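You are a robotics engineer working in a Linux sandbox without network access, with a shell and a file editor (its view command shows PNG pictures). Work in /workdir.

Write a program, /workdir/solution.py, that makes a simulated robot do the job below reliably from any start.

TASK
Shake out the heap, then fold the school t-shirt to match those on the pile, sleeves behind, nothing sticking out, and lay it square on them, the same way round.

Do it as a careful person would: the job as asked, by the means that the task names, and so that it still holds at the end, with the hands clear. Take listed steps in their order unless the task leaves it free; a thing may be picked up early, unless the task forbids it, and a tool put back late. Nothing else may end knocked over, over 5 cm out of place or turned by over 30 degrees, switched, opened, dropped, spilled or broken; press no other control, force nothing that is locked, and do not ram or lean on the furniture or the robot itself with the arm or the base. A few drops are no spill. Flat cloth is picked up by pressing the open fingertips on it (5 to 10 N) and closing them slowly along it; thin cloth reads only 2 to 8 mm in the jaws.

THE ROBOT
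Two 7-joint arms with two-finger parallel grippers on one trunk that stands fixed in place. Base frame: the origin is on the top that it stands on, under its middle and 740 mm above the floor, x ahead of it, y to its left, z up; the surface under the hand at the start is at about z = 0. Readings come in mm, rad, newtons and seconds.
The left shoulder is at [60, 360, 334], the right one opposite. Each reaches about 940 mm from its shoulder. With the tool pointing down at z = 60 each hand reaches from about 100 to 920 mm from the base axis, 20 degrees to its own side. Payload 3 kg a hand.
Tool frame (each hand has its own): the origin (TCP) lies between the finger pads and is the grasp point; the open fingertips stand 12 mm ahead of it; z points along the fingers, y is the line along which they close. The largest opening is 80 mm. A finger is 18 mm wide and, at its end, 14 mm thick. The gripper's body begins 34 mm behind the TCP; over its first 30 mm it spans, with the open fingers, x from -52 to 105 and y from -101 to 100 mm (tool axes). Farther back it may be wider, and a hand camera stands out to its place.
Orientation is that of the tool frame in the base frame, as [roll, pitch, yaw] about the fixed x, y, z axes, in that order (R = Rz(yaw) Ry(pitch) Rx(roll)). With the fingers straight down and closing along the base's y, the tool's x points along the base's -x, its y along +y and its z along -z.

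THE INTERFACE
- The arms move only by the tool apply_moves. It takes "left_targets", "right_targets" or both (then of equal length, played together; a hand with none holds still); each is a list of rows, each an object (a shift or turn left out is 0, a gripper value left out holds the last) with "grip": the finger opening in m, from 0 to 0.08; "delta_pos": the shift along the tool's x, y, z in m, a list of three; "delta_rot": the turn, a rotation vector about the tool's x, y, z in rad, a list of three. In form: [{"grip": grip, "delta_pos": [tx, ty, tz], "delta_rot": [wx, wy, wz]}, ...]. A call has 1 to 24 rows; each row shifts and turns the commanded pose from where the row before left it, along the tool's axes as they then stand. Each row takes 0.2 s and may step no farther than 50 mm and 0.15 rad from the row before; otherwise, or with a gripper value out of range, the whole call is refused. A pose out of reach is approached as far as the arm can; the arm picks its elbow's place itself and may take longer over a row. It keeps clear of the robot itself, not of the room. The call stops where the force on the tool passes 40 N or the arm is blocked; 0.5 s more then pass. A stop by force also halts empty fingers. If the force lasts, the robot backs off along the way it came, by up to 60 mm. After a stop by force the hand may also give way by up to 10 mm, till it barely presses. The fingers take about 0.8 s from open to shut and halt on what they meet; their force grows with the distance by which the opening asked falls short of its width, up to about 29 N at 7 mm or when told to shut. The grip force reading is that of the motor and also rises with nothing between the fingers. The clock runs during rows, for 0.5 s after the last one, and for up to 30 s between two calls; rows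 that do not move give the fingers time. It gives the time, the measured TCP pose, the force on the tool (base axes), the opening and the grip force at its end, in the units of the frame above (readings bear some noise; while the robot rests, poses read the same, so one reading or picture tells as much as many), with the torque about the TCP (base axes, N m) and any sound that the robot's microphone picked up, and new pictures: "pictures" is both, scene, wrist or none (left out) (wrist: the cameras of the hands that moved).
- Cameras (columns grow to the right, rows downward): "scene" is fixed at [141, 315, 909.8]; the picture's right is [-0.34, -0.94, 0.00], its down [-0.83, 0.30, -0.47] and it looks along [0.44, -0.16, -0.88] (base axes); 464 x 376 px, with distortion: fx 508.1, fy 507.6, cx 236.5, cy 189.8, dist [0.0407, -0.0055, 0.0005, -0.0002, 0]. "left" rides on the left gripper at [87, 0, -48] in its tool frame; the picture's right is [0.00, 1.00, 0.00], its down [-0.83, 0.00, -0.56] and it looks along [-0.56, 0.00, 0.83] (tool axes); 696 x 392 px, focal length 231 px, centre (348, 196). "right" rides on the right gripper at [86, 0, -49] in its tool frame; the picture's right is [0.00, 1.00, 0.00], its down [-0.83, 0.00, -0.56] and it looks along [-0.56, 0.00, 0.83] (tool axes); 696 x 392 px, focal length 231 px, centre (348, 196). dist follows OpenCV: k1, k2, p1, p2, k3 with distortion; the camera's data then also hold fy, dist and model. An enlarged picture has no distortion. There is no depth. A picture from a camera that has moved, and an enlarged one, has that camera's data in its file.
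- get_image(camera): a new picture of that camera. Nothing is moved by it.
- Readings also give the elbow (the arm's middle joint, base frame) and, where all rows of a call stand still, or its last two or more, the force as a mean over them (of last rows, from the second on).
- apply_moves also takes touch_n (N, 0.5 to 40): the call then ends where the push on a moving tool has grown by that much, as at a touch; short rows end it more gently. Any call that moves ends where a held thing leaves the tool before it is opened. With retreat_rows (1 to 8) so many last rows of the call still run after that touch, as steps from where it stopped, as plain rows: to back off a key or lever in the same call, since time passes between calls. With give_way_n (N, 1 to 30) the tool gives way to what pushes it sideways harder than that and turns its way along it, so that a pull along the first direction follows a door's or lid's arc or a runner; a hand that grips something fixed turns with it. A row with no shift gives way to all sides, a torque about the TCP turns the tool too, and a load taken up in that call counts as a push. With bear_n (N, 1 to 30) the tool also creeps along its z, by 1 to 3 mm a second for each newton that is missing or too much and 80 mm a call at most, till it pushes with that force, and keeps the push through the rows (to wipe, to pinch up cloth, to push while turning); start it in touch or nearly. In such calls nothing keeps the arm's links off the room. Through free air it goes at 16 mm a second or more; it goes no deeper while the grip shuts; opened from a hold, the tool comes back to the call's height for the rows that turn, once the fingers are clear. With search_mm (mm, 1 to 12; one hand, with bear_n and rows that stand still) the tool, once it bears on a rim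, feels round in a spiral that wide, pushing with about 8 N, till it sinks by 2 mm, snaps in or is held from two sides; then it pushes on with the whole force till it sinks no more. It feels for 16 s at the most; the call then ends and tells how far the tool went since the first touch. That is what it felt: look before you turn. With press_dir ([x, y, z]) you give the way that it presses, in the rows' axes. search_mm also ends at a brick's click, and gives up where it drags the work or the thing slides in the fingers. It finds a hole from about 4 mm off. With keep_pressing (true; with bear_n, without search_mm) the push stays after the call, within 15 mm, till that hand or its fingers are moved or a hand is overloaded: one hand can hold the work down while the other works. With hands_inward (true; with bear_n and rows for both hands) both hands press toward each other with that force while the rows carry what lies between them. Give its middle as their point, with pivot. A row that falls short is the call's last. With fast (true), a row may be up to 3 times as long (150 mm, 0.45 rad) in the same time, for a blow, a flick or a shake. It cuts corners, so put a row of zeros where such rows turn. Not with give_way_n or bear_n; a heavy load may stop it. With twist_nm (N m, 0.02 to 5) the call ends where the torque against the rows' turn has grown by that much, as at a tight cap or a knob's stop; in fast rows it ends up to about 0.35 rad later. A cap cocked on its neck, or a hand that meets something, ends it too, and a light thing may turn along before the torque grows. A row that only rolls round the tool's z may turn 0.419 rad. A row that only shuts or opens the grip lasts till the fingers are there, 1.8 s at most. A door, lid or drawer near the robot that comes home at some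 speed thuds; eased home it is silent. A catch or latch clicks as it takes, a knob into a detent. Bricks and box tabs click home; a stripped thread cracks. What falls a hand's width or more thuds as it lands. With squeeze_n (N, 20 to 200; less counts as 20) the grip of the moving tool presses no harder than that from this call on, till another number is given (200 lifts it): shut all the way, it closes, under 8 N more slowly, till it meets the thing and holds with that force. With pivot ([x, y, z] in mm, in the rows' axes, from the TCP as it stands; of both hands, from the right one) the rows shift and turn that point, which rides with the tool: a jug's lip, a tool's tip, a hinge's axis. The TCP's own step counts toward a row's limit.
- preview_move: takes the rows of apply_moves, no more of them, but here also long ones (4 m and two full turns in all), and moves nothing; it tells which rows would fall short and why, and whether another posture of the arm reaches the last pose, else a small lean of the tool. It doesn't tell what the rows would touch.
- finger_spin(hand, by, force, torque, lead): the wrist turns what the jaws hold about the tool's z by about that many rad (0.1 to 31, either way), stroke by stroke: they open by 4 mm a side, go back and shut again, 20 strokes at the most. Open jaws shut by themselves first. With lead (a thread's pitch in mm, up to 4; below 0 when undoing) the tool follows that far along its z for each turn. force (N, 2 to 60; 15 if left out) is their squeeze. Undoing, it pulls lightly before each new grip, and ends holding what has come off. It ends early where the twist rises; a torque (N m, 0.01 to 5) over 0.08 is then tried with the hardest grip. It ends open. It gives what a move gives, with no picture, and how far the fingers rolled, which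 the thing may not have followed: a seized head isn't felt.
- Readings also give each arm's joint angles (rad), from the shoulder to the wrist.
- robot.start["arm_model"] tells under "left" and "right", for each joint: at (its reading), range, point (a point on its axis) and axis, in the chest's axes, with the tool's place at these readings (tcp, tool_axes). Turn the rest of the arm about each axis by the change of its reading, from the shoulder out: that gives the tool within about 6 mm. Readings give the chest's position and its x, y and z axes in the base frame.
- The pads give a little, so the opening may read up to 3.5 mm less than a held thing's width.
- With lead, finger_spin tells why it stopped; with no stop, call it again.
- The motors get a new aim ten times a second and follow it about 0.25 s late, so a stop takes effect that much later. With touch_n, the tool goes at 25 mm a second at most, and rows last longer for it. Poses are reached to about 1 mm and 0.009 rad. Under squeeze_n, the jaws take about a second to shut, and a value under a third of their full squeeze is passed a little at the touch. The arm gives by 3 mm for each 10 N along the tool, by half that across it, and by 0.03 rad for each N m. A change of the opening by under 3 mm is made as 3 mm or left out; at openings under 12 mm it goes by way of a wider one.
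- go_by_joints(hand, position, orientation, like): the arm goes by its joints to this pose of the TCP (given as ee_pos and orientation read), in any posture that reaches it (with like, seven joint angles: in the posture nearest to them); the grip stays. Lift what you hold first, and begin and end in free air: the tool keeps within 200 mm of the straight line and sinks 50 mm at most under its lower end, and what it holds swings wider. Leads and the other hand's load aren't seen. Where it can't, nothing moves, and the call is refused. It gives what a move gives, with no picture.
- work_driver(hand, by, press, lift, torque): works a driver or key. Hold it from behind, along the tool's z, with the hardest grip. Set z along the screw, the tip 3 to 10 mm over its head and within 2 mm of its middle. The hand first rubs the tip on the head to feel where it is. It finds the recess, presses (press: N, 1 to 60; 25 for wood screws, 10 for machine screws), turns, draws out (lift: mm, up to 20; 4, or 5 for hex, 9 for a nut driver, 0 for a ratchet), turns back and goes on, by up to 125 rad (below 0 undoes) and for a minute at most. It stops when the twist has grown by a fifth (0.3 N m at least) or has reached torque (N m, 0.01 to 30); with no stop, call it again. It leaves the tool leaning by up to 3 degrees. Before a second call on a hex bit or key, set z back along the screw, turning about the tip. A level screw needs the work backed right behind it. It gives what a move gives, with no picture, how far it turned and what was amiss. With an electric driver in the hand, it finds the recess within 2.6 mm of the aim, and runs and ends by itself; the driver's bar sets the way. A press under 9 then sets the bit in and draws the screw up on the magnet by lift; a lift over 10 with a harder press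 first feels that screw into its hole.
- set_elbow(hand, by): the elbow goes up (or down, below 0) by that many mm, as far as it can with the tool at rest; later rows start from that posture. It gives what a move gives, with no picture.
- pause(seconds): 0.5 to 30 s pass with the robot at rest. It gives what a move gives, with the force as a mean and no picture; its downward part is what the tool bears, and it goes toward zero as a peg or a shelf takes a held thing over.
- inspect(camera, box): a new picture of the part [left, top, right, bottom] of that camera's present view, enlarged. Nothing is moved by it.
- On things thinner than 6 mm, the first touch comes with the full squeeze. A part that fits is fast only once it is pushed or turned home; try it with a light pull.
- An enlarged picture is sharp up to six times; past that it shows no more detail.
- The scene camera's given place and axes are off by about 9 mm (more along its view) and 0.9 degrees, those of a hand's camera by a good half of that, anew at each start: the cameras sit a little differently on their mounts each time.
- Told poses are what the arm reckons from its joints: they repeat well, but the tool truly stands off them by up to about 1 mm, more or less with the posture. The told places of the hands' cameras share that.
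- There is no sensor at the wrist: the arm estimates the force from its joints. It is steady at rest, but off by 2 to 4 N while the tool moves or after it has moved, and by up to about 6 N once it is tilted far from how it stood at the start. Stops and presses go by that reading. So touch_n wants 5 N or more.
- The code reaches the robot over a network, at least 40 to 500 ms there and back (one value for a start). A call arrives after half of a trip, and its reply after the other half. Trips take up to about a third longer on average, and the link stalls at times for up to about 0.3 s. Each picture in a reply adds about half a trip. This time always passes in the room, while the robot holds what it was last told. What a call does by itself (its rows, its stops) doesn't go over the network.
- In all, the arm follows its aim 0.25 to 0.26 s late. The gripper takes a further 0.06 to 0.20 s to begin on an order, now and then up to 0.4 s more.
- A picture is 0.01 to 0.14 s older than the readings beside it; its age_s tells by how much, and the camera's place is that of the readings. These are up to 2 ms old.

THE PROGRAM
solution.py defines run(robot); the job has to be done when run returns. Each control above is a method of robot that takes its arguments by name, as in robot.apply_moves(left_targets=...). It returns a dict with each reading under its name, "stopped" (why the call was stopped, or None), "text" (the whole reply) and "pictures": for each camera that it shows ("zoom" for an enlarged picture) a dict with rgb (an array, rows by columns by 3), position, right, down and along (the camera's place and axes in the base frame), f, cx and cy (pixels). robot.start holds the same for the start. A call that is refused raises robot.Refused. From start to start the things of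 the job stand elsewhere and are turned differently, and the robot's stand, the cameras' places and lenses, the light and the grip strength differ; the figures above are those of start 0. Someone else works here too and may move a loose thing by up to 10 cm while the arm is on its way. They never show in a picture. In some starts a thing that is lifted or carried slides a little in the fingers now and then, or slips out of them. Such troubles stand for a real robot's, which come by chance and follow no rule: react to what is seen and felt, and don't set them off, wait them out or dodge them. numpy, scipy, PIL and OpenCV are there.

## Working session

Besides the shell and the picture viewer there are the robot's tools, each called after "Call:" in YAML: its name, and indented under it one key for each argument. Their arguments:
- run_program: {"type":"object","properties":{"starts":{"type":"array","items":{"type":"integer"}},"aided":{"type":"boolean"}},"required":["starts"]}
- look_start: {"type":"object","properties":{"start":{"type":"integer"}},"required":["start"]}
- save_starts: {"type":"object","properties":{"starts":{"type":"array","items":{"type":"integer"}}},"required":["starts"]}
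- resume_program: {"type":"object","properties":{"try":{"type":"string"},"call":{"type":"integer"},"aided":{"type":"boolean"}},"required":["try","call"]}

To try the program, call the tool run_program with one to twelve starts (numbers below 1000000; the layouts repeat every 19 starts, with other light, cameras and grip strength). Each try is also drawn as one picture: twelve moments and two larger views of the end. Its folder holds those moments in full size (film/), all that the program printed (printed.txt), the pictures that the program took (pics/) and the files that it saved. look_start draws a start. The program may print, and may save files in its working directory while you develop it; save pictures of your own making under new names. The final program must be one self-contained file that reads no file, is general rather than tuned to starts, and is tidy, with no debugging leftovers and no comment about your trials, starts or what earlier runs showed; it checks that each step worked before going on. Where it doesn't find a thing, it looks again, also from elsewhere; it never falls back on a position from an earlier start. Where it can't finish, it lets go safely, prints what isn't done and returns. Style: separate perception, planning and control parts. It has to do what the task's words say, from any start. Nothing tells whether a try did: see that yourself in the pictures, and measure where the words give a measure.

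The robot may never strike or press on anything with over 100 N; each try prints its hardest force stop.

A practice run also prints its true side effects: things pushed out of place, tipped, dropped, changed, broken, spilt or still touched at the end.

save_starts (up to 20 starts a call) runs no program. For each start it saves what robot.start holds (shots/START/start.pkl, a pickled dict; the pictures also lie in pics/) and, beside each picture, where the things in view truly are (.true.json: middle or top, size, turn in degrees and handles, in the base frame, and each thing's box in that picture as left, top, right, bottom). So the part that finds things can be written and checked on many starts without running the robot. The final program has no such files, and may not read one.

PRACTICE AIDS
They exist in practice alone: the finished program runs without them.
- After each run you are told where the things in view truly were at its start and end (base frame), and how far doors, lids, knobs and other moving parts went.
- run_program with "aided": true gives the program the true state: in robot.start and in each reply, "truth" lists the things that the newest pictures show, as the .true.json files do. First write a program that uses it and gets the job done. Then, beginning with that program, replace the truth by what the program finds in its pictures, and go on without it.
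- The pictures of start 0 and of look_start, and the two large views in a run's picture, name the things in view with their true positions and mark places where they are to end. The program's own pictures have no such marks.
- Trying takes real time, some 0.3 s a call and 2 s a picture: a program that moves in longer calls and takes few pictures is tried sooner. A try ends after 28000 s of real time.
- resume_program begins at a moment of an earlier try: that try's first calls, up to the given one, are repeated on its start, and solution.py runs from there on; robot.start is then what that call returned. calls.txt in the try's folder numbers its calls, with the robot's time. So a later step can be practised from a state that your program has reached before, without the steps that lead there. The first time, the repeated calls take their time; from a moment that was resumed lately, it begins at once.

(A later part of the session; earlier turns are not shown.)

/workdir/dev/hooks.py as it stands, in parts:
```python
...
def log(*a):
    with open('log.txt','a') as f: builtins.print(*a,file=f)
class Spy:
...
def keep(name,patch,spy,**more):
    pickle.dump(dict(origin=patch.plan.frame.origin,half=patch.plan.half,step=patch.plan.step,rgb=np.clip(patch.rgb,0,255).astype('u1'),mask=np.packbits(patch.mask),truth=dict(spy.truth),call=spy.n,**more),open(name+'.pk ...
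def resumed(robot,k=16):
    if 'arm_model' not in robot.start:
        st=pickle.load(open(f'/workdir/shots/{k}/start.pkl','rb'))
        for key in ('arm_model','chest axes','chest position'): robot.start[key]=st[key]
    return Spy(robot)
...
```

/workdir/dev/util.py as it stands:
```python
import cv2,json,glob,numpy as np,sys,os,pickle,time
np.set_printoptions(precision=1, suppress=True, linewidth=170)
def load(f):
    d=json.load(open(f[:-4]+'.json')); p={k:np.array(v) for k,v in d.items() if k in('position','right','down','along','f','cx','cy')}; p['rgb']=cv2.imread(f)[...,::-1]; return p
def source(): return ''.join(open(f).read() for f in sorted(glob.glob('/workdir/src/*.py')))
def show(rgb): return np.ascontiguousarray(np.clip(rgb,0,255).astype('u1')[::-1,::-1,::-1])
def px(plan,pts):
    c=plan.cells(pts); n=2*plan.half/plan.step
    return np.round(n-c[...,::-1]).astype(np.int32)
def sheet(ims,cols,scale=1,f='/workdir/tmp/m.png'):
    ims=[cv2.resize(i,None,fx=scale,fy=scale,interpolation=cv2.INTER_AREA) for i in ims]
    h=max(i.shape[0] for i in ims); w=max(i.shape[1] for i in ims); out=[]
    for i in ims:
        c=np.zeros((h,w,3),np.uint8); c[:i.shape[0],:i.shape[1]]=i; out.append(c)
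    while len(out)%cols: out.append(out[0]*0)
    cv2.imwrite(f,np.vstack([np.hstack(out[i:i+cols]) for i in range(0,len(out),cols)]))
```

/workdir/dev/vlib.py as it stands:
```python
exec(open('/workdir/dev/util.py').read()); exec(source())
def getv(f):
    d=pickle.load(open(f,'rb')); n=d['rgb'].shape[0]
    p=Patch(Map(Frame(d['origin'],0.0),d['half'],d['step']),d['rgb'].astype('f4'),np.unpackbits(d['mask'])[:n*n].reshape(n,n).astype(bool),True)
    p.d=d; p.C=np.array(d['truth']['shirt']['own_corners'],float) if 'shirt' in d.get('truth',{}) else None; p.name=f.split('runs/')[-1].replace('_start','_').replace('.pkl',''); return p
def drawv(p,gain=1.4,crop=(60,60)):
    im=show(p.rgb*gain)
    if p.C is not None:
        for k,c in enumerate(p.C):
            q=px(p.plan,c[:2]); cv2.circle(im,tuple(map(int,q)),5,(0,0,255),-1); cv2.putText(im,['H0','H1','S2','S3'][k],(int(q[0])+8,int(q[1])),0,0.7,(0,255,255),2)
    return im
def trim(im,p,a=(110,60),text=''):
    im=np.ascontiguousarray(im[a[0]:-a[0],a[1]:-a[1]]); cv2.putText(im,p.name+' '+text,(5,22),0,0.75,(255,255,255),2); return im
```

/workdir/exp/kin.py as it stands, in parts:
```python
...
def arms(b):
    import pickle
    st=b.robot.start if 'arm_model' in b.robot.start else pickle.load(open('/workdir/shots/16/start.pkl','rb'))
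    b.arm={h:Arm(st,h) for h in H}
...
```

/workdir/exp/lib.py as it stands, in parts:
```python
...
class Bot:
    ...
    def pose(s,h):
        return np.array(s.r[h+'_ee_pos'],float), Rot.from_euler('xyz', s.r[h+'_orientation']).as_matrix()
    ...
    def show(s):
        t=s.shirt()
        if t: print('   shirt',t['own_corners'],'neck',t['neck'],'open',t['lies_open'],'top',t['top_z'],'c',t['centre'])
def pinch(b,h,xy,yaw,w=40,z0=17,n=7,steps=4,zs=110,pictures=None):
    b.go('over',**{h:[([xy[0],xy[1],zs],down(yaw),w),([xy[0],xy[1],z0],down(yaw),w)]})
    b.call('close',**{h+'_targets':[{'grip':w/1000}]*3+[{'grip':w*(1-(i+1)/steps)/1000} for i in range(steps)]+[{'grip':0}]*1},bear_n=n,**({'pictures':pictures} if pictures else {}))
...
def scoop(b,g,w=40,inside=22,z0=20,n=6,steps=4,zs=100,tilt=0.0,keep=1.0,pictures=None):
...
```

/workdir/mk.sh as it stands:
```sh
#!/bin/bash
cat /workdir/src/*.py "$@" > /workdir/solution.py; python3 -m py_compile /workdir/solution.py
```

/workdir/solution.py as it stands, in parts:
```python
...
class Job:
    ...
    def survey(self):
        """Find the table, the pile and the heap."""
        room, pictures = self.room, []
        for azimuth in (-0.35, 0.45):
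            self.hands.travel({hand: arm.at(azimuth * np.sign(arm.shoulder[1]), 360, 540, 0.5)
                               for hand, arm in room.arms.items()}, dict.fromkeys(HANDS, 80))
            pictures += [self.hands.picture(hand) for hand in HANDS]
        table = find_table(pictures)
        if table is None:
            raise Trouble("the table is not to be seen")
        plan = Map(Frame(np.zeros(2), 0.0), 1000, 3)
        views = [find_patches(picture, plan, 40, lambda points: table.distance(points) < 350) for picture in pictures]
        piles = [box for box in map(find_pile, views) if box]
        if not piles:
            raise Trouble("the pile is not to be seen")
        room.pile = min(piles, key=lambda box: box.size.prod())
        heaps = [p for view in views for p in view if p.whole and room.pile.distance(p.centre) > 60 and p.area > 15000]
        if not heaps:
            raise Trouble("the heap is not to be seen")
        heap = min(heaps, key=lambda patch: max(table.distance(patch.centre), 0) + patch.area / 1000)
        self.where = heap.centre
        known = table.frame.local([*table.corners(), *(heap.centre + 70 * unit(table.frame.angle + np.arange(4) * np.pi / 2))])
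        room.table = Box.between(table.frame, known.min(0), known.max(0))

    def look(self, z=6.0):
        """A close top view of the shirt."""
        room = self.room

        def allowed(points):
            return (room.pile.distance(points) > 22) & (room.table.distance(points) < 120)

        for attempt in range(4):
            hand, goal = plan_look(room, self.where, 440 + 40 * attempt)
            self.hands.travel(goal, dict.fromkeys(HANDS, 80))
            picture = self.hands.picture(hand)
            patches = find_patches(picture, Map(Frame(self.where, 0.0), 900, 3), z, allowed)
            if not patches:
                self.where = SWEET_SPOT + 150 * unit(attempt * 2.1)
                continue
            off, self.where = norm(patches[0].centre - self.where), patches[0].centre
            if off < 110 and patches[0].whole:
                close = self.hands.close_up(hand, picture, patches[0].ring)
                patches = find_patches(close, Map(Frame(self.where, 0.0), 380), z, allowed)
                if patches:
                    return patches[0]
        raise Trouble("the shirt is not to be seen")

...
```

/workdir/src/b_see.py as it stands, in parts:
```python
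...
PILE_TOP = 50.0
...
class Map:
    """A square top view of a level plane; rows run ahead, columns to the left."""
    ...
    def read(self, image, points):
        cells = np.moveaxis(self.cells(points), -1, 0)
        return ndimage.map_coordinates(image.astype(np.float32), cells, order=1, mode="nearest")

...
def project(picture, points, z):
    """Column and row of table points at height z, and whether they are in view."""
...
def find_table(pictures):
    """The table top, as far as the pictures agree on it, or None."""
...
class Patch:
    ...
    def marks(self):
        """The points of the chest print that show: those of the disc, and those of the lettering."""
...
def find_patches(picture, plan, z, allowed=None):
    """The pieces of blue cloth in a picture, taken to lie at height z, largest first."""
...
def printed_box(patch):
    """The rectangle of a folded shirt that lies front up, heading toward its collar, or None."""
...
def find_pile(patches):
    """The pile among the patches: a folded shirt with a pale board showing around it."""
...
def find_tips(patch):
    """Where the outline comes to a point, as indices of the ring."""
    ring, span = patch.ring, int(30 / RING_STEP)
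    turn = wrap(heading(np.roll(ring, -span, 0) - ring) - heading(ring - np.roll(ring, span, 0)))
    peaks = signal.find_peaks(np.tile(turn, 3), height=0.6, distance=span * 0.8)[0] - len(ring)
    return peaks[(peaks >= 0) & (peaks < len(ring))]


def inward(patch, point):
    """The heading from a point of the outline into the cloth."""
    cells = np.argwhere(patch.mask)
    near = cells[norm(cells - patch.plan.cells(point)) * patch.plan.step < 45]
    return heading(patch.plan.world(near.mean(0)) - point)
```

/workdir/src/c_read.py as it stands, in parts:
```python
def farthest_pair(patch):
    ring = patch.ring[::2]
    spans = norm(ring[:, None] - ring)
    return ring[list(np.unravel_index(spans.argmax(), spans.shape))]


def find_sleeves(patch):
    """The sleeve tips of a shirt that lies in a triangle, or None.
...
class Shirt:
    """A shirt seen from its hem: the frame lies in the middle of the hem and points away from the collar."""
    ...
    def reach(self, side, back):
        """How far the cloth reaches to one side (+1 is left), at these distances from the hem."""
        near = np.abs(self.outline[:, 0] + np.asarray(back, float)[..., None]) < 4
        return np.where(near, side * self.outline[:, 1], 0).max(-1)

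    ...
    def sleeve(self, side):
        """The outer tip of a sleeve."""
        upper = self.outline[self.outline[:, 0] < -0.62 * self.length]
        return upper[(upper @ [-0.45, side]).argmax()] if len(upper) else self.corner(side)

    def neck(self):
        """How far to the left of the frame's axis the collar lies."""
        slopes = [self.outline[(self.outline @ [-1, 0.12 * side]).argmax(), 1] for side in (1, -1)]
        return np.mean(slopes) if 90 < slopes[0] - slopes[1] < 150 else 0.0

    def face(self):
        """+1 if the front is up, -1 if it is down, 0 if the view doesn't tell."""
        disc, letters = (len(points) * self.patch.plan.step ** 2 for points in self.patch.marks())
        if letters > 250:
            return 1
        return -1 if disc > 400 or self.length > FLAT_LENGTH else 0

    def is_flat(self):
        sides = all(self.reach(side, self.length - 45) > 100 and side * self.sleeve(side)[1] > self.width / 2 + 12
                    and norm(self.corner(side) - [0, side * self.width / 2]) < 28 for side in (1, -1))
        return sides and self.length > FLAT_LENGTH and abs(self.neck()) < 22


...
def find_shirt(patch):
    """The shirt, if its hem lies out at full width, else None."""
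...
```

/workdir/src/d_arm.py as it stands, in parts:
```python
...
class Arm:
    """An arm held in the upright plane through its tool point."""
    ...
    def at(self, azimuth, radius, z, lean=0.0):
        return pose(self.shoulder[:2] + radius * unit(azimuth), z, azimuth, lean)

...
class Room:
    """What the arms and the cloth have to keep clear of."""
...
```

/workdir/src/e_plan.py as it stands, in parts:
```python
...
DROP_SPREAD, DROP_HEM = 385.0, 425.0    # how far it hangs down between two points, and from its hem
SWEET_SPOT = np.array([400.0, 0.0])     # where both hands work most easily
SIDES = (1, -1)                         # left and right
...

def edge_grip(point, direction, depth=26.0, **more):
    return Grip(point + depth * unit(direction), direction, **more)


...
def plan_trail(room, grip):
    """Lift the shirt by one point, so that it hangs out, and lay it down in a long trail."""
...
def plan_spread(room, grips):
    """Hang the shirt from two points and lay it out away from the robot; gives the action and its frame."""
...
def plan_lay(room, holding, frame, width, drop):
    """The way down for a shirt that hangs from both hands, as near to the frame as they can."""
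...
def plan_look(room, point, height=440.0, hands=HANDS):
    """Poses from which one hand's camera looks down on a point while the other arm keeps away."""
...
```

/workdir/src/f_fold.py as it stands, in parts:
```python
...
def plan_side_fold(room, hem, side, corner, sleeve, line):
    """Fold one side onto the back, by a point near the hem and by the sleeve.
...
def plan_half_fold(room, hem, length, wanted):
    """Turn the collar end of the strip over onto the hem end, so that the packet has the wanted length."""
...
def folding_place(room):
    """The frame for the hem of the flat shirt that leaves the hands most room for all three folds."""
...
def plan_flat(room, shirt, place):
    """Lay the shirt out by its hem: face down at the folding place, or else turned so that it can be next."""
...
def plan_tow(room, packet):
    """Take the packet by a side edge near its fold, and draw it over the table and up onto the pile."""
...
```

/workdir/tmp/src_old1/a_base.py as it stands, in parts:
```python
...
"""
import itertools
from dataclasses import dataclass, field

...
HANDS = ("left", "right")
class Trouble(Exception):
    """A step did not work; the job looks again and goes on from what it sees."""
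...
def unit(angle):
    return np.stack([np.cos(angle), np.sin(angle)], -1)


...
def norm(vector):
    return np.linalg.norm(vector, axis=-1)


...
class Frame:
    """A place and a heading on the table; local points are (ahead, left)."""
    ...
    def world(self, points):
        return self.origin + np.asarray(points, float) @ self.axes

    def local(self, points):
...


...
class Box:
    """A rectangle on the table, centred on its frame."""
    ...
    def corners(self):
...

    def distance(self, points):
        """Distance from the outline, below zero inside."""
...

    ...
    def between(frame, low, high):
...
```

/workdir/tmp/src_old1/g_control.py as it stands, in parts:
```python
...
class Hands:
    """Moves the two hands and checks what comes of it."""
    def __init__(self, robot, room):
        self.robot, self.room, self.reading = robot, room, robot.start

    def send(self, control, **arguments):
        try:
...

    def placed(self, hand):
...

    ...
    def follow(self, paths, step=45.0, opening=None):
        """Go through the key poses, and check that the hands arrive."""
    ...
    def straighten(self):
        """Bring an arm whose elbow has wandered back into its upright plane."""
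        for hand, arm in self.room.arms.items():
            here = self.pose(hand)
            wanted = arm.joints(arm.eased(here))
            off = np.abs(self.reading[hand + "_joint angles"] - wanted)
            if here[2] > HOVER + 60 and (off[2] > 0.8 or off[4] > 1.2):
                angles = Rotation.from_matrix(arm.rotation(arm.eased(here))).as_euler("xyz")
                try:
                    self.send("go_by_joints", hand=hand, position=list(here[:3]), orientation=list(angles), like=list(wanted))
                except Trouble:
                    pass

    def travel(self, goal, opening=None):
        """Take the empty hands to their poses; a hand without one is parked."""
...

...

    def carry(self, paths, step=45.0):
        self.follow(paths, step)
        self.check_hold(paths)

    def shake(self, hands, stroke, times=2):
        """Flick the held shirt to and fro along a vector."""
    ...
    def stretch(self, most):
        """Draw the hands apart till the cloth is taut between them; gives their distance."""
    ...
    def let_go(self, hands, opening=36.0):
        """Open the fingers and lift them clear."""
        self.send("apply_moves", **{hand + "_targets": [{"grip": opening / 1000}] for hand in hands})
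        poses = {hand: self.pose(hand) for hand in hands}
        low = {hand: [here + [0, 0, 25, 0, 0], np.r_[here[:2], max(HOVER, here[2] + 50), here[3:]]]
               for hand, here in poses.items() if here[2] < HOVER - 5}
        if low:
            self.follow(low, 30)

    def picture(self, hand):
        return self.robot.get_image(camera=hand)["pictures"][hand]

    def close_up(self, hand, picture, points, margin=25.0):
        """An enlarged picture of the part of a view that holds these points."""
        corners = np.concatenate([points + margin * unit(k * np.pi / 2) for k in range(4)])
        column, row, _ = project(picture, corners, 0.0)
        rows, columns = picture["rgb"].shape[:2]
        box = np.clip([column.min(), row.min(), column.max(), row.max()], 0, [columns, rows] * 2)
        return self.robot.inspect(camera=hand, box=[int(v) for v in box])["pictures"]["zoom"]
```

```bash
cd /workdir && cat >> src/c_read.py <<'E'


def find_strip(patch, hem):
    """The shirt with both sides folded in, seen from the middle of its hem."""
    for _ in range(2):
        strip = Shirt(patch, hem, 0.0)
        backs = np.linspace(35, strip.length - 60, 12)
        left, right = strip.reach(1, backs), strip.reach(-1, backs)
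        slope, middle = np.polyfit(-backs, (left - right) / 2, 1)
        end = strip.outline[(strip.outline[:, 0] > -60) & (np.abs(strip.outline[:, 1] - middle) < 60), 0]
        hem = Frame(hem.world([np.median(end) if len(end) else 0.0, middle]), hem.angle + np.arctan(slope))
    return Shirt(patch, hem, np.median(left + right))


@dataclass
class Packet:
    """A folded shirt that lies front up."""
    patch: Patch
    box: Box        # its body, heading toward the collar
    excess: float   # how far anything sticks out of that
    disc: np.ndarray

    def faults(self, size):
        """What keeps it from matching folded shirts of this size."""
        checks = {"length": abs(self.box.size[0] - size[0]) < 19, "width": abs(self.box.size[1] - size[1]) < 20,
                  "something sticks out": self.excess < 13, "print off centre": abs(self.disc[1]) < 18,
                  "not square": self.patch.area > 0.88 * self.box.size.prod()}
        return [fault for fault, fine in checks.items() if not fine]


def find_packet(patch):
    box = printed_box(patch)
    if box is None or box.size.max() > 300:
        return None
    frame = box.frame
    for _ in range(2):
        ring = frame.local(patch.ring)
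        beside = [ring[(np.abs(ring[:, 0]) < 0.36 * box.size[0]) & (side * ring[:, 1] > 0)] for side in (1, -1)]
        slope = np.mean([np.polyfit(*edge.T, 1)[0] for edge in beside])
        frame = Frame(frame.origin, frame.angle + np.arctan(slope))
    ring = frame.local(patch.ring)
    high, low = ([sign * np.percentile(sign * ring[(np.abs(ring[:, 1 - k]) < 0.38 * box.size[1 - k]) & (sign * ring[:, k] > 0), k], 75)
                  for k in (0, 1)] for sign in (1, -1))
    body = Box.between(frame, low, high)
    return Packet(patch, body, body.distance(patch.ring).max(), body.frame.local(patch.marks()[0].mean(0)))
E
python3 - <<'E'
p='/workdir/src/g_control.py'; s=open(p).read()
a=s.index("    def pinch("); b=s.index("    def carry(")
s=s[:a]+'''    def scoop(self, action, press):
        """Press the open fingertips on the cloth and draw the outer one in to the inner one."""
        self.follow({hand: [keys[1] + [0, 0, 25, 0, 0], keys[1] + [0, 0, 6, 0, 0]] for hand, keys in action.items()})
        rows = {}
        for hand, keys in action.items():
            shift, opening = (keys[2, :3] - keys[1, :3]) @ self.placed(hand)[1] / 4000, opening_for(keys) / 1000
            closing = [{"grip": opening * share, "delta_pos": list(shift)} for share in (0.75, 0.5, 0.25, 0)]
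            rows[hand + "_targets"] = [{"grip": opening}] * 3 + closing + [{"grip": 0.0, "delta_pos": [1e-5, 0, 0]}] * 2
        self.shut |= set(action)
        self.send("apply_moves", bear_n=press, **rows)

    def pinch(self, action, press=6.5):
        """Take hold of the cloth; a hand that comes up empty tries once more, a little farther in."""
        self.travel({hand: keys[0] for hand, keys in action.items()}, {hand: opening_for(keys) for hand, keys in action.items()})
        self.scoop(action, press)
        again = {hand: keys + 0.4 * (keys[2] - keys[1]) for hand, keys in action.items() if not self.holds(hand)}
        if again:
            self.let_go(again, max(map(opening_for, again.values())))
            self.scoop(again, 9.0)
        self.check_hold(action)

    def holds(self, hand):
        return 0.8 < self.width(hand) < 25

    def check_hold(self, hands):
        if not all(map(self.holds, hands)):
            raise Trouble("no cloth between the fingers")

'''+s[b:]
s=s.replace("""        self.robot, self.room, self.reading = robot, room, robot.start
""","""        self.robot, self.room, self.reading = robot, room, robot.start
        self.shut = set()
""")
s=s.replace("""        poses = {hand: self.pose(hand) for hand in hands}
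        low = {""","""        self.shut -= set(hands)
        poses = {hand: self.pose(hand) for hand in hands}
        low = {""")
s=s.replace("""    def picture(self""","""    def set_down(self):
        \"\"\"After a mishap, lower whatever is still held and let go of it.\"\"\"
        poses = {hand: self.pose(hand) for hand in self.shut}
        if any(map(self.holds, poses)):
            floors = {hand: 45 + PILE_TOP * (self.room.pile.distance(here[:2]) < 110) for hand, here in poses.items()}
            with contextlib.suppress(Trouble):
                self.follow({hand: [np.r_[here[:2], min(here[2], floors[hand]), here[3:]]] for hand, here in poses.items()})
        self.let_go(HANDS, 50)

    def picture(self""")
s=s.replace("""                try:
                    self.send("go_by_joints", hand=hand, position=list(here[:3]), orientation=list(angles), like=list(wanted))
                except Trouble:
                    pass
""","""                with contextlib.suppress(Trouble):
                    self.send("go_by_joints", hand=hand, position=list(here[:3]), orientation=list(angles), like=list(wanted))
""")
s=s.replace("def close_up(self, hand, picture, points, margin=25.0)","def close_up(self, hand, picture, points, z, margin=25.0)").replace("project(picture, corners, 0.0)","project(picture, corners, z)")
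open(p,'w').write(s)
p='/workdir/src/a_base.py'; s=open(p).read()
s=s.replace("import itertools\nfrom dataclasses import dataclass, field","import contextlib\nimport itertools\nfrom dataclasses import dataclass")
open(p,'w').write(s)
p='/workdir/src/e_plan.py'; s=open(p).read()
s=s.replace("def edge_grip(","def opening_for(keys):\n    return 2 * norm(keys[2, :2] - keys[1, :2])\n\n\ndef edge_grip(")
open(p,'w').write(s)
E
cat > src/h_job.py <<'E'


# ------------------------------------------------------------------- the job

TIME_ALLOWED = 900.0    # seconds after which nothing is begun anew
SOFT_EDGE = 10.0        # a folded shirt is this much larger than it looks from above


class Job:
    """Looks before every step, and takes the step that the shirt's state calls for."""

    def __init__(self, robot):
        self.room = Room({hand: Arm(robot.start, hand) for hand in HANDS})
        self.hands = Hands(robot, self.room)
        self.where = None       # the middle of the shirt, as last seen or laid
        self.place = None       # where the hem is to lie for folding
        self.size = None        # length and width of the shirts on the pile
        self.steps = []
        self.dice = np.random.default_rng(0)

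    def time_left(self):
        return self.hands.reading["time"] < TIME_ALLOWED

    def survey(self):
        """Find the table, the pile and the heap."""
        room, pictures = self.room, []
        for azimuth in (-0.35, 0.45):
            self.hands.travel({hand: arm.at(azimuth * np.sign(arm.shoulder[1]), 360, 540, 0.5)
                               for hand, arm in room.arms.items()}, dict.fromkeys(HANDS, 80))
            pictures += [self.hands.picture(hand) for hand in HANDS]
        table = find_table(pictures)
        if table is None:
            raise Trouble("the table is not to be seen")
        plan = Map(Frame(np.zeros(2), 0.0), 1000, 3)
        views = [find_patches(picture, plan, 40, lambda points: table.distance(points) < 350) for picture in pictures]
        piles = [box for box in map(find_pile, views) if box]
        if not piles:
            raise Trouble("the pile is not to be seen")
        room.pile = min(piles, key=lambda box: box.size.prod())
        heaps = [p for view in views for p in view if p.whole and room.pile.distance(p.centre) > 60 and p.area > 15000]
        if not heaps:
            raise Trouble("the heap is not to be seen")
        heap = min(heaps, key=lambda patch: max(table.distance(patch.centre), 0) + patch.area / 1000)
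        self.where = heap.centre
        known = table.frame.local([*table.corners(), *(heap.centre + 70 * unit(table.frame.angle + np.arange(4) * np.pi / 2))])
        room.table = Box.between(table.frame, known.min(0), known.max(0))

    def view(self, point, height):
        """Look down on a point; gives the hand that looks, and its picture."""
        hand, goal = plan_look(self.room, point, height)
        self.hands.travel(goal, dict.fromkeys(HANDS, 80))
        return hand, self.hands.picture(hand)

    def look_at_pile(self, z):
        """A close top view of the pile and of whatever touches it."""
        point = self.room.pile.frame.origin
        for attempt in range(3):
            hand, picture = self.view(point, 440 + 50 * attempt)
            patches = find_patches(picture, Map(Frame(point, 0.0), 450, 2), z)
            if patches:
                patch = min(patches, key=lambda patch: norm(patch.centre - point))
                close = self.hands.close_up(hand, picture, patch.ring, z, 80)
                patches = find_patches(close, Map(Frame(patch.centre, 0.0), 300), z)
            if patches:
                return min(patches, key=lambda patch: norm(patch.centre - point))
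        raise Trouble("the pile is not to be seen")

    def measure_pile(self):
        """Find out exactly where the pile is now."""
        pile = find_packet(self.look_at_pile(PILE_TOP - 5))
        if pile is None:
            raise Trouble("the pile is covered")
        moved = norm(pile.box.frame.origin - self.room.pile.frame.origin) > 25
        self.room.pile, self.size = pile.box, pile.box.size + SOFT_EDGE
        if moved or self.place is None:
            self.place = folding_place(self.room)

    def look(self, z=6.0):
        """A close top view of the shirt."""
        room = self.room

        def allowed(points):
            return (room.pile.distance(points) > 22) & (room.table.distance(points) < 120)

        for attempt in range(5):
            hand, picture = self.view(self.where, 440 + 30 * attempt)
            pile = find_pile(find_patches(picture, Map(room.pile.frame, 330, 2), PILE_TOP - 5))
            if pile and attempt == 0 and norm(pile.frame.origin - room.pile.frame.origin) > 40:
                self.measure_pile()
                continue
            patches = find_patches(picture, Map(Frame(self.where, 0.0), 900, 3), z, allowed)
            if not patches:
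                self.where = SWEET_SPOT + 150 * unit(attempt * 2.1)
                continue
            off, self.where = norm(patches[0].centre - self.where), patches[0].centre
            if off < 110 and patches[0].whole or attempt > 2:
                close = self.hands.close_up(hand, picture, patches[0].ring, z)
                patches = find_patches(close, Map(Frame(self.where, 0.0), 380), z, allowed)
                if patches:
                    return patches[0]
        raise Trouble("the shirt is not to be seen")

    # Opening the shirt out

    def shake_out(self, patch):
        """Lift the shirt by one end, shake it out and trail it down on the table."""
        points = np.r_[patch.ring[find_tips(patch)], patch.ring[::40]]
        merit = norm(points - patch.centre) + self.dice.uniform(0, min(40 * self.steps.count("shake"), 150), len(points))
        plans = (plan_trail(self.room, edge_grip(point, inward(patch, point))) for point in points[np.argsort(-merit)][:12])
        plan = next(filter(None, plans), None)
        if plan is None:
            raise Trouble("the shirt lies out of reach")
        (hand, keys), = plan[1].items()
        self.steps.append("shake")
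        self.hands.pinch(plan[1])
        self.hands.carry({hand: keys[3:5]})
        self.hands.shake([hand], [0, 0, -110], 3)
        self.hands.carry({hand: keys[5:6]})
        self.hands.carry({hand: keys[6:7]})
        self.where = (keys[5, :2] + keys[6, :2]) / 2
        self.hands.let_go([hand])

    def lay(self, ways, frame):
        self.hands.carry({hand: keys[-4:-3] for hand, keys in ways.items()})
        self.hands.carry({hand: keys[-3:-1] for hand, keys in ways.items()})
        self.where = frame.world([-190, 0])
        self.hands.let_go(HANDS)

    def spread(self, action, frame):
        """Hang the shirt from two points, pull it taut and lay it out."""
        self.hands.pinch(action)
        self.hands.carry({hand: keys[3:7] for hand, keys in action.items()})
        width = self.hands.stretch(570) - 28
        self.lay(plan_lay(self.room, self.hands.poses(), frame, width, DROP_SPREAD), frame)

    def lay_flat(self, action, frame):
        """Hang the shirt from its hem and lay it out."""
        self.hands.pinch(action)
        self.hands.carry({hand: keys[3:7] for hand, keys in action.items()})
        self.lay(action, frame)

    def open_out(self, patch, shirt):
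        """Take the best step that brings the shirt nearer to lying flat."""
        def spread_plan(points):
            return plan_spread(self.room, [edge_grip(point, inward(patch, point)) for point in points])

        sleeves, ends = find_sleeves(patch), farthest_pair(patch)
        choices = [("hem", shirt is not None, lambda: plan_flat(self.room, shirt, self.place), self.lay_flat),
                   ("sleeves", sleeves is not None, lambda: spread_plan(sleeves), self.spread),
                   ("ends", norm(ends[0] - ends[1]) > 435, lambda: spread_plan(ends), self.spread)]
        for name, suits, planner, step in choices:
            patience = 4 if name == "hem" else 3
            if suits and self.steps and self.steps[-patience:] != [name] * patience and (plan := planner()):
                self.steps.append(name)
                return step(*plan)
        return self.shake_out(patch)

    # Folding

    def turn_over(self, plan, step=45.0):
        """Carry the cloth over a fold."""
        if plan is None:
            raise Trouble("no room for the fold")
        self.hands.pinch(plan[1])
        self.hands.carry({hand: keys[3:-1] for hand, keys in plan[1].items()}, step)
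        self.hands.let_go(plan[1])

    def side_fold(self, shirt, side, line):
        back = 20 - min(shirt.corner(side)[0], 0)
        corner = (-back, side * max(shirt.reach(side, back + 6), abs(shirt.corner(side)[1])))
        return plan_side_fold(self.room, shirt.hem, side, corner, shirt.sleeve(side), line)

    def fold(self, shirt):
        """Fold the flat shirt into a packet; gives None if there is no room for that where it lies."""
        half, skew = self.size[1] / 2 - 5, np.array([0, 0.7 * shirt.neck()])
        plans = {side: self.side_fold(shirt, side, half + side * skew) for side in SIDES}
        if not all(plans.values()) or not plan_half_fold(self.room, shirt.hem, shirt.length, self.size[0]):
            return None
        self.steps.append("fold")
        first = max(SIDES, key=lambda side: abs(shirt.sleeve(side)[1]))
        self.turn_over(plans[first])
        shirt = Shirt(self.look(), shirt.hem, shirt.width)
        edge = shirt.reach(first, np.linspace(35, shirt.length - 70, 10))
        if not half - 25 < edge.min() < edge.max() < half + 30:
            raise Trouble("the first side did not fold straight")
        line = self.size[1] - 5 - np.array([edge[:3].mean(), edge[-4:].mean()])
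        self.turn_over(self.side_fold(shirt, -first, np.clip(line, half - 12, half + 12)))
        strip = find_strip(self.look(12), shirt.hem)
        if abs(strip.width - self.size[1]) > 25 or np.abs(strip.outline[:, 1]).max() > strip.width / 2 + 20:
            raise Trouble("the sides did not fold straight")
        self.turn_over(plan_half_fold(self.room, strip.hem, strip.length, self.size[0]))
        self.where = strip.hem.world([-110, 0])
        return True

    # Laying it on the pile

    def stack(self, packet):
        """Draw the packet onto the pile; gives what is amiss with it there."""
        plan = plan_tow(self.room, packet.box)
        if plan is None:
            raise Trouble("no clear way onto the pile")
        (hand, keys), = plan[1].items()
        self.steps.append("stack")
        self.hands.pinch(plan[1], 8.0)
        self.hands.carry({hand: keys[3:-1]}, 25)
        self.hands.let_go([hand], 50)
        top = find_packet(self.look_at_pile(PILE_TOP + 12))
        return top.faults(self.size) if top else ["not folded"]

    def step(self):
        """Look and take one step; gives the list of faults once the shirt is on the pile."""
        folded = self.steps[-1:] in (["fold"], ["stack"])
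        if folded:
            self.measure_pile()
        patch = self.look(18 if folded else 6)
        packet = find_packet(patch) if folded else None
        if packet and not (packet.faults(self.size) and self.time_left()):
            return self.stack(packet)
        shirt = find_shirt(patch)
        if not (self.steps and shirt and shirt.is_flat() and shirt.face() < 0 and self.fold(shirt)):
            self.open_out(patch, shirt)
        return None

    def work(self):
        self.survey()
        self.measure_pile()
        mishaps = 0
        while mishaps < 12 and (self.time_left() or self.steps[-1:] == ["fold"]):
            try:
                faults = self.step()
                if faults is not None:
                    return faults
            except Trouble as trouble:
                print("Looking again:", trouble)
                mishaps += 1
                self.hands.set_down()
        return ["the shirt is not folded and on the pile"]


def run(robot):
    job = Job(robot)
    try:
        faults = job.work()
    except Trouble as trouble:
        faults = [str(trouble)]
    with contextlib.suppress(Trouble):
        job.hands.set_down()
        job.hands.travel({})
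    print("Not done: " + ", ".join(faults) if faults else "Done: the shirt lies folded on the pile.")
E
cat > dev/trace.py <<'E'
_run=run
def run(robot):
    spy=Spy(robot) if 'arm_model' in robot.start else resumed(robot); count=[0]
    global print
    def print(*a): builtins.print(*a); log('PRINT',*a)
    def wrap_look(name):
        old=getattr(Job,name)
        def f(self,*a):
            p=old(self,*a); k=count[0]; count[0]+=1
            keep(f'v{k:02d}',p,spy,steps=list(self.steps),kind=name,room=(self.room.table.frame.origin,self.room.table.frame.angle,self.room.table.size,self.room.pile.frame.origin,self.room.pile.frame.angle,self.room.pile.size))
            log(f'LOOK v{k:02d} {name}{a} call {spy.n} t={self.hands.reading["time"]:.0f} after {self.steps[-1:]} area {p.area:.0f}'); shirt(spy)
            try:
                s=find_shirt(p); q=find_packet(p)
                if s: log(f'   SHIRT hem {s.hem.origin} {s.hem.angle:.2f} w {s.width:.0f} L {s.length:.0f} face {s.face()} flat {s.is_flat()} neck {s.neck():.0f} sleeves {s.sleeve(1)} {s.sleeve(-1)}')
                if q: log(f'   PACKET {q.box.frame.origin} {np.degrees(q.box.frame.angle):.1f} {q.box.size} excess {q.excess:.0f} disc {q.disc} fill {p.area/q.box.size.prod():.2f}',self.size is not None and q.faults(self.size))
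            except Exception: log(traceback.format_exc())
            return p
        setattr(Job,name,f)
    wrap_look('look'); wrap_look('look_at_pile')
    def wrap_fn(name,show):
        old=globals()[name]
        def f(*a,**k):
            t=time.time(); r=old(*a,**k); log(f'   {name} {time.time()-t:.1f}s',r and show(r)); return r
        globals()[name]=f
    wrap_fn('folding_place',lambda r:(r.origin,round(r.angle,2))); wrap_fn('plan_flat',lambda r:(r[1].origin,round(r[1].angle,2))); wrap_fn('plan_tow',lambda r:(round(r[0]),list(r[1])))
    wrap_fn('plan_spread',lambda r:(r[1].origin,round(r[1].angle,2))); wrap_fn('find_strip',lambda r:(r.hem.origin,round(r.hem.angle,2),round(r.width),round(r.length),r.reach(1,np.arange(20,400,40)),r.reach(-1,np.arange(20,400,40))))
    try: (globals().get('main') or _run)(spy)
    except Exception: log(traceback.format_exc())
    log('END')
E
./mk.sh dev/hooks.py dev/trace.py; grep -n "def sidefold" -A22 exp/lib.py | head -60; grep -n "def halffold" -A25 exp/lib.py; ls runs/018_start35 runs/032_start35
```

```text
114:def sidefold(b,o,u,v,s,f=92,B=(305,195)):
115-    A=(22,149); pts=[A,B]; w=[o+u*p[0]+v*s*p[1] for p in pts]; e=[o+u*p[0]+v*s*(2*f-p[1]) for p in pts]
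116-    own='left' if s*v[1]>0 else 'right'; oth='right' if own=='left' else 'left'
117-    far=int(w[1][0]>w[0][0]); a=wrap(np.arctan2(u[1],u[0]),0,np.pi)
118-    b.go('mid',**{own:(P(w[far],170),down(a)),oth:(P(w[1-far],170),down(a))})
119-    g={own:(w[far],down(a)),oth:(w[1-far],down(a))}
120-    pinch2(b,g,zs=100); b.show()
121-    fold(b,g,{own:e[far],oth:e[1-far]}); b.show()
122-    release(b,H)
123-from scipy import ndimage as ndi
124-def blue(bgr):
125-    f=cv2.GaussianBlur(bgr,(0,0),1).astype(float)
126-    return ndi.binary_fill_holes((f[...,0]>1.25*f[...,2]+6))
127-def rect(b,name,c,z=10):
128-    h='right'
129-    im=ortho(b.r['pictures'][h],c[0]-330,c[0]+330,c[1]-400,c[1]+400,z=z)
130-    lab,n=ndi.label(blue(im)); best=None
131-    for k in range(1,n+1):
132-        ii,jj=np.nonzero(lab==k)
133-        if len(ii)<8000: continue
134-        pts=np.c_[c[0]+330-ii,c[1]+400-jj].astype('f4'); d=np.linalg.norm(pts.mean(0)-c)
135-        if best is None or d<best[0]: best=(d,pts)
136-    (cx,cy),(w,hh),a=cv2.minAreaRect(best[1]); a=np.radians(a)
--
175:def sidefold(b,o,u,v,s,f=97,B=(300,198)):
176-    A=(22,158); pts=[A,B]; w=[o+u*p[0]+v*s*p[1] for p in pts]; e=[o+u*p[0]+v*s*(2*f-p[1]+22) for p in pts]
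177-    own='left' if s*v[1]>0 else 'right'; oth='right' if own=='left' else 'left'
178-    far=int(w[1][0]>w[0][0]); a=wrap(np.arctan2(u[1],u[0]),0,np.pi)
179-    b.go('mid',**{own:(P(w[far],170),down(a)),oth:(P(w[1-far],170),down(a))})
180-    g={own:(w[far],-s*v,down(a)),oth:(w[1-far],-s*v,down(a))}
181-    scoop(b,g,z0=16,w=36,inside=24); b.show()
182-    fold(b,g,{own:e[far],oth:e[1-far]}); b.show()
183-    release(b,H)
184-def halffold(b):
185-    c,L,W,u=rect(b,'strip',(400,0)); v=np.array([-u[1],u[0]]); a=np.arctan2(u[1],u[0]); hem=c+u*L/2
186-    g={'left':(hem+v*70,-u,down(a-np.pi/2)),'right':(hem-v*70,-u,down(a+np.pi/2))}
187-    b.go('mid',left=(P(hem+v*120-u*30,200),g['left'][2]),right=(P(hem-v*120-u*30,200),g['right'][2]))
188-    scoop(b,g,z0=18,w=40,inside=28); b.show()
189-    e=c-u*(L/2-32)
190-    fold(b,g,{'left':e+v*70,'right':e-v*70},zend=34,k=0.7,n=14); b.show()
191-    release(b,H); b.go('apart',left=([300,130,250],None),right=([300,-130,250],None))
184:def halffold(b):
185-    c,L,W,u=rect(b,'strip',(400,0)); v=np.array([-u[1],u[0]]); a=np.arctan2(u[1],u[0]); hem=c+u*L/2
186-    g={'left':(hem+v*70,-u,down(a-np.pi/2)),'right':(hem-v*70,-u,down(a+np.pi/2))}
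187-    b.go('mid',left=(P(hem+v*120-u*30,200),g['left'][2]),right=(P(hem-v*120-u*30,200),g['right'][2]))
188-    scoop(b,g,z0=18,w=40,inside=28); b.show()
189-    e=c-u*(L/2-32)
190-    fold(b,g,{'left':e+v*70,'right':e-v*70},zend=34,k=0.7,n=14); b.show()
191-    release(b,H); b.go('apart',left=([300,130,250],None),right=([300,-130,250],None))
runs/018_start35:
calls.txt
film
film.png
log.txt
o4.png
pics
printed.txt
solution.py

runs/032_start35:
calls.txt
film
film.png
log.txt
o5.png
pics
printed.txt
solution.py
```

```bash
cd /workdir && ls runs/018_start35/pics runs/032_start35/pics runs/025_start0/pics | head -60; cat > tmp/t8.py <<'E'
exec(open('/workdir/dev/vlib.py').read())
ims=[]
for f,c,z in ((sorted(glob.glob('runs/018_start35/pics/*right.png'))[-1],(490,10),18),(sorted(glob.glob('runs/032_start35/pics/*right.png'))[-1],(315,-460),62),('runs/025_start0/pics/'+sorted(os.listdir('runs/025_start0/pics'))[0][:3]+'_right.png',(300,-468),45)):
    try: pic=load(f)
    except Exception as e: print(f,e); continue
    ps=find_patches(pic,Map(Frame(np.array(c,float),0.),300),z)
    if not ps: print(f,'none'); continue
    p=ps[0]; q=find_packet(p); im=show(p.rgb*1.3)
    if q:
        print(f,q.box,q.excess,q.disc,p.area/q.box.size.prod(),p.box().size); cv2.polylines(im,[px(p.plan,q.box.corners())],True,(0,255,0),1)
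    ims.append(im)
sheet(ims,3,1)
E
python3 tmp/t8.py
```

```text
runs/018_start35/pics:
049_left.json
049_left.png
049_right.json
049_right.png
058_left.json
058_left.png
058_right.json
058_right.png
063_left.json
063_left.png
063_right.json
063_right.png

runs/025_start0/pics:
000_left.json
000_left.png
000_right.json
000_right.png
000_scene.json
000_scene.png
002_left.json
002_left.png
003_right.json
003_right.png
006_left.json
006_left.png
007_right.json
007_right.png
009_left.json
009_left.png
010_zoom.json
010_zoom.png
027_left.json
027_left.png
028_zoom.json
028_zoom.png
044_left.json
044_left.png
045_zoom.json
045_zoom.png
060_left.json
060_left.png
061_zoom.json
061_zoom.png
075_left.json
075_left.png
076_zoom.json
076_zoom.png
091_left.json
091_left.png
092_zoom.json
092_zoom.png
105_left.json
105_left.png
106_zoom.json
106_zoom.png
120_left.json
120_left.png
121_zoom.json
runs/018_start35/pics/063_right.png Box(frame=Frame(origin=array([500.7,   9.5]), angle=np.float64(0.014410491804964698)), size=array([229.1, 196.5])) 4.045739261172443 [ 7.6 -4.3] 0.9443971918764658 [232.7 202.5]
runs/032_start35/pics/083_right.png Box(frame=Frame(origin=array([ 329.5, -447.7]), angle=np.float64(-0.038297917510962905)), size=array([225.4, 205.6])) 7.675335283049421 [ -2.8 -12.6] 0.9571075358770973 [231.9 209.6]
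runs/025_start0/pics/000_right.png none
```

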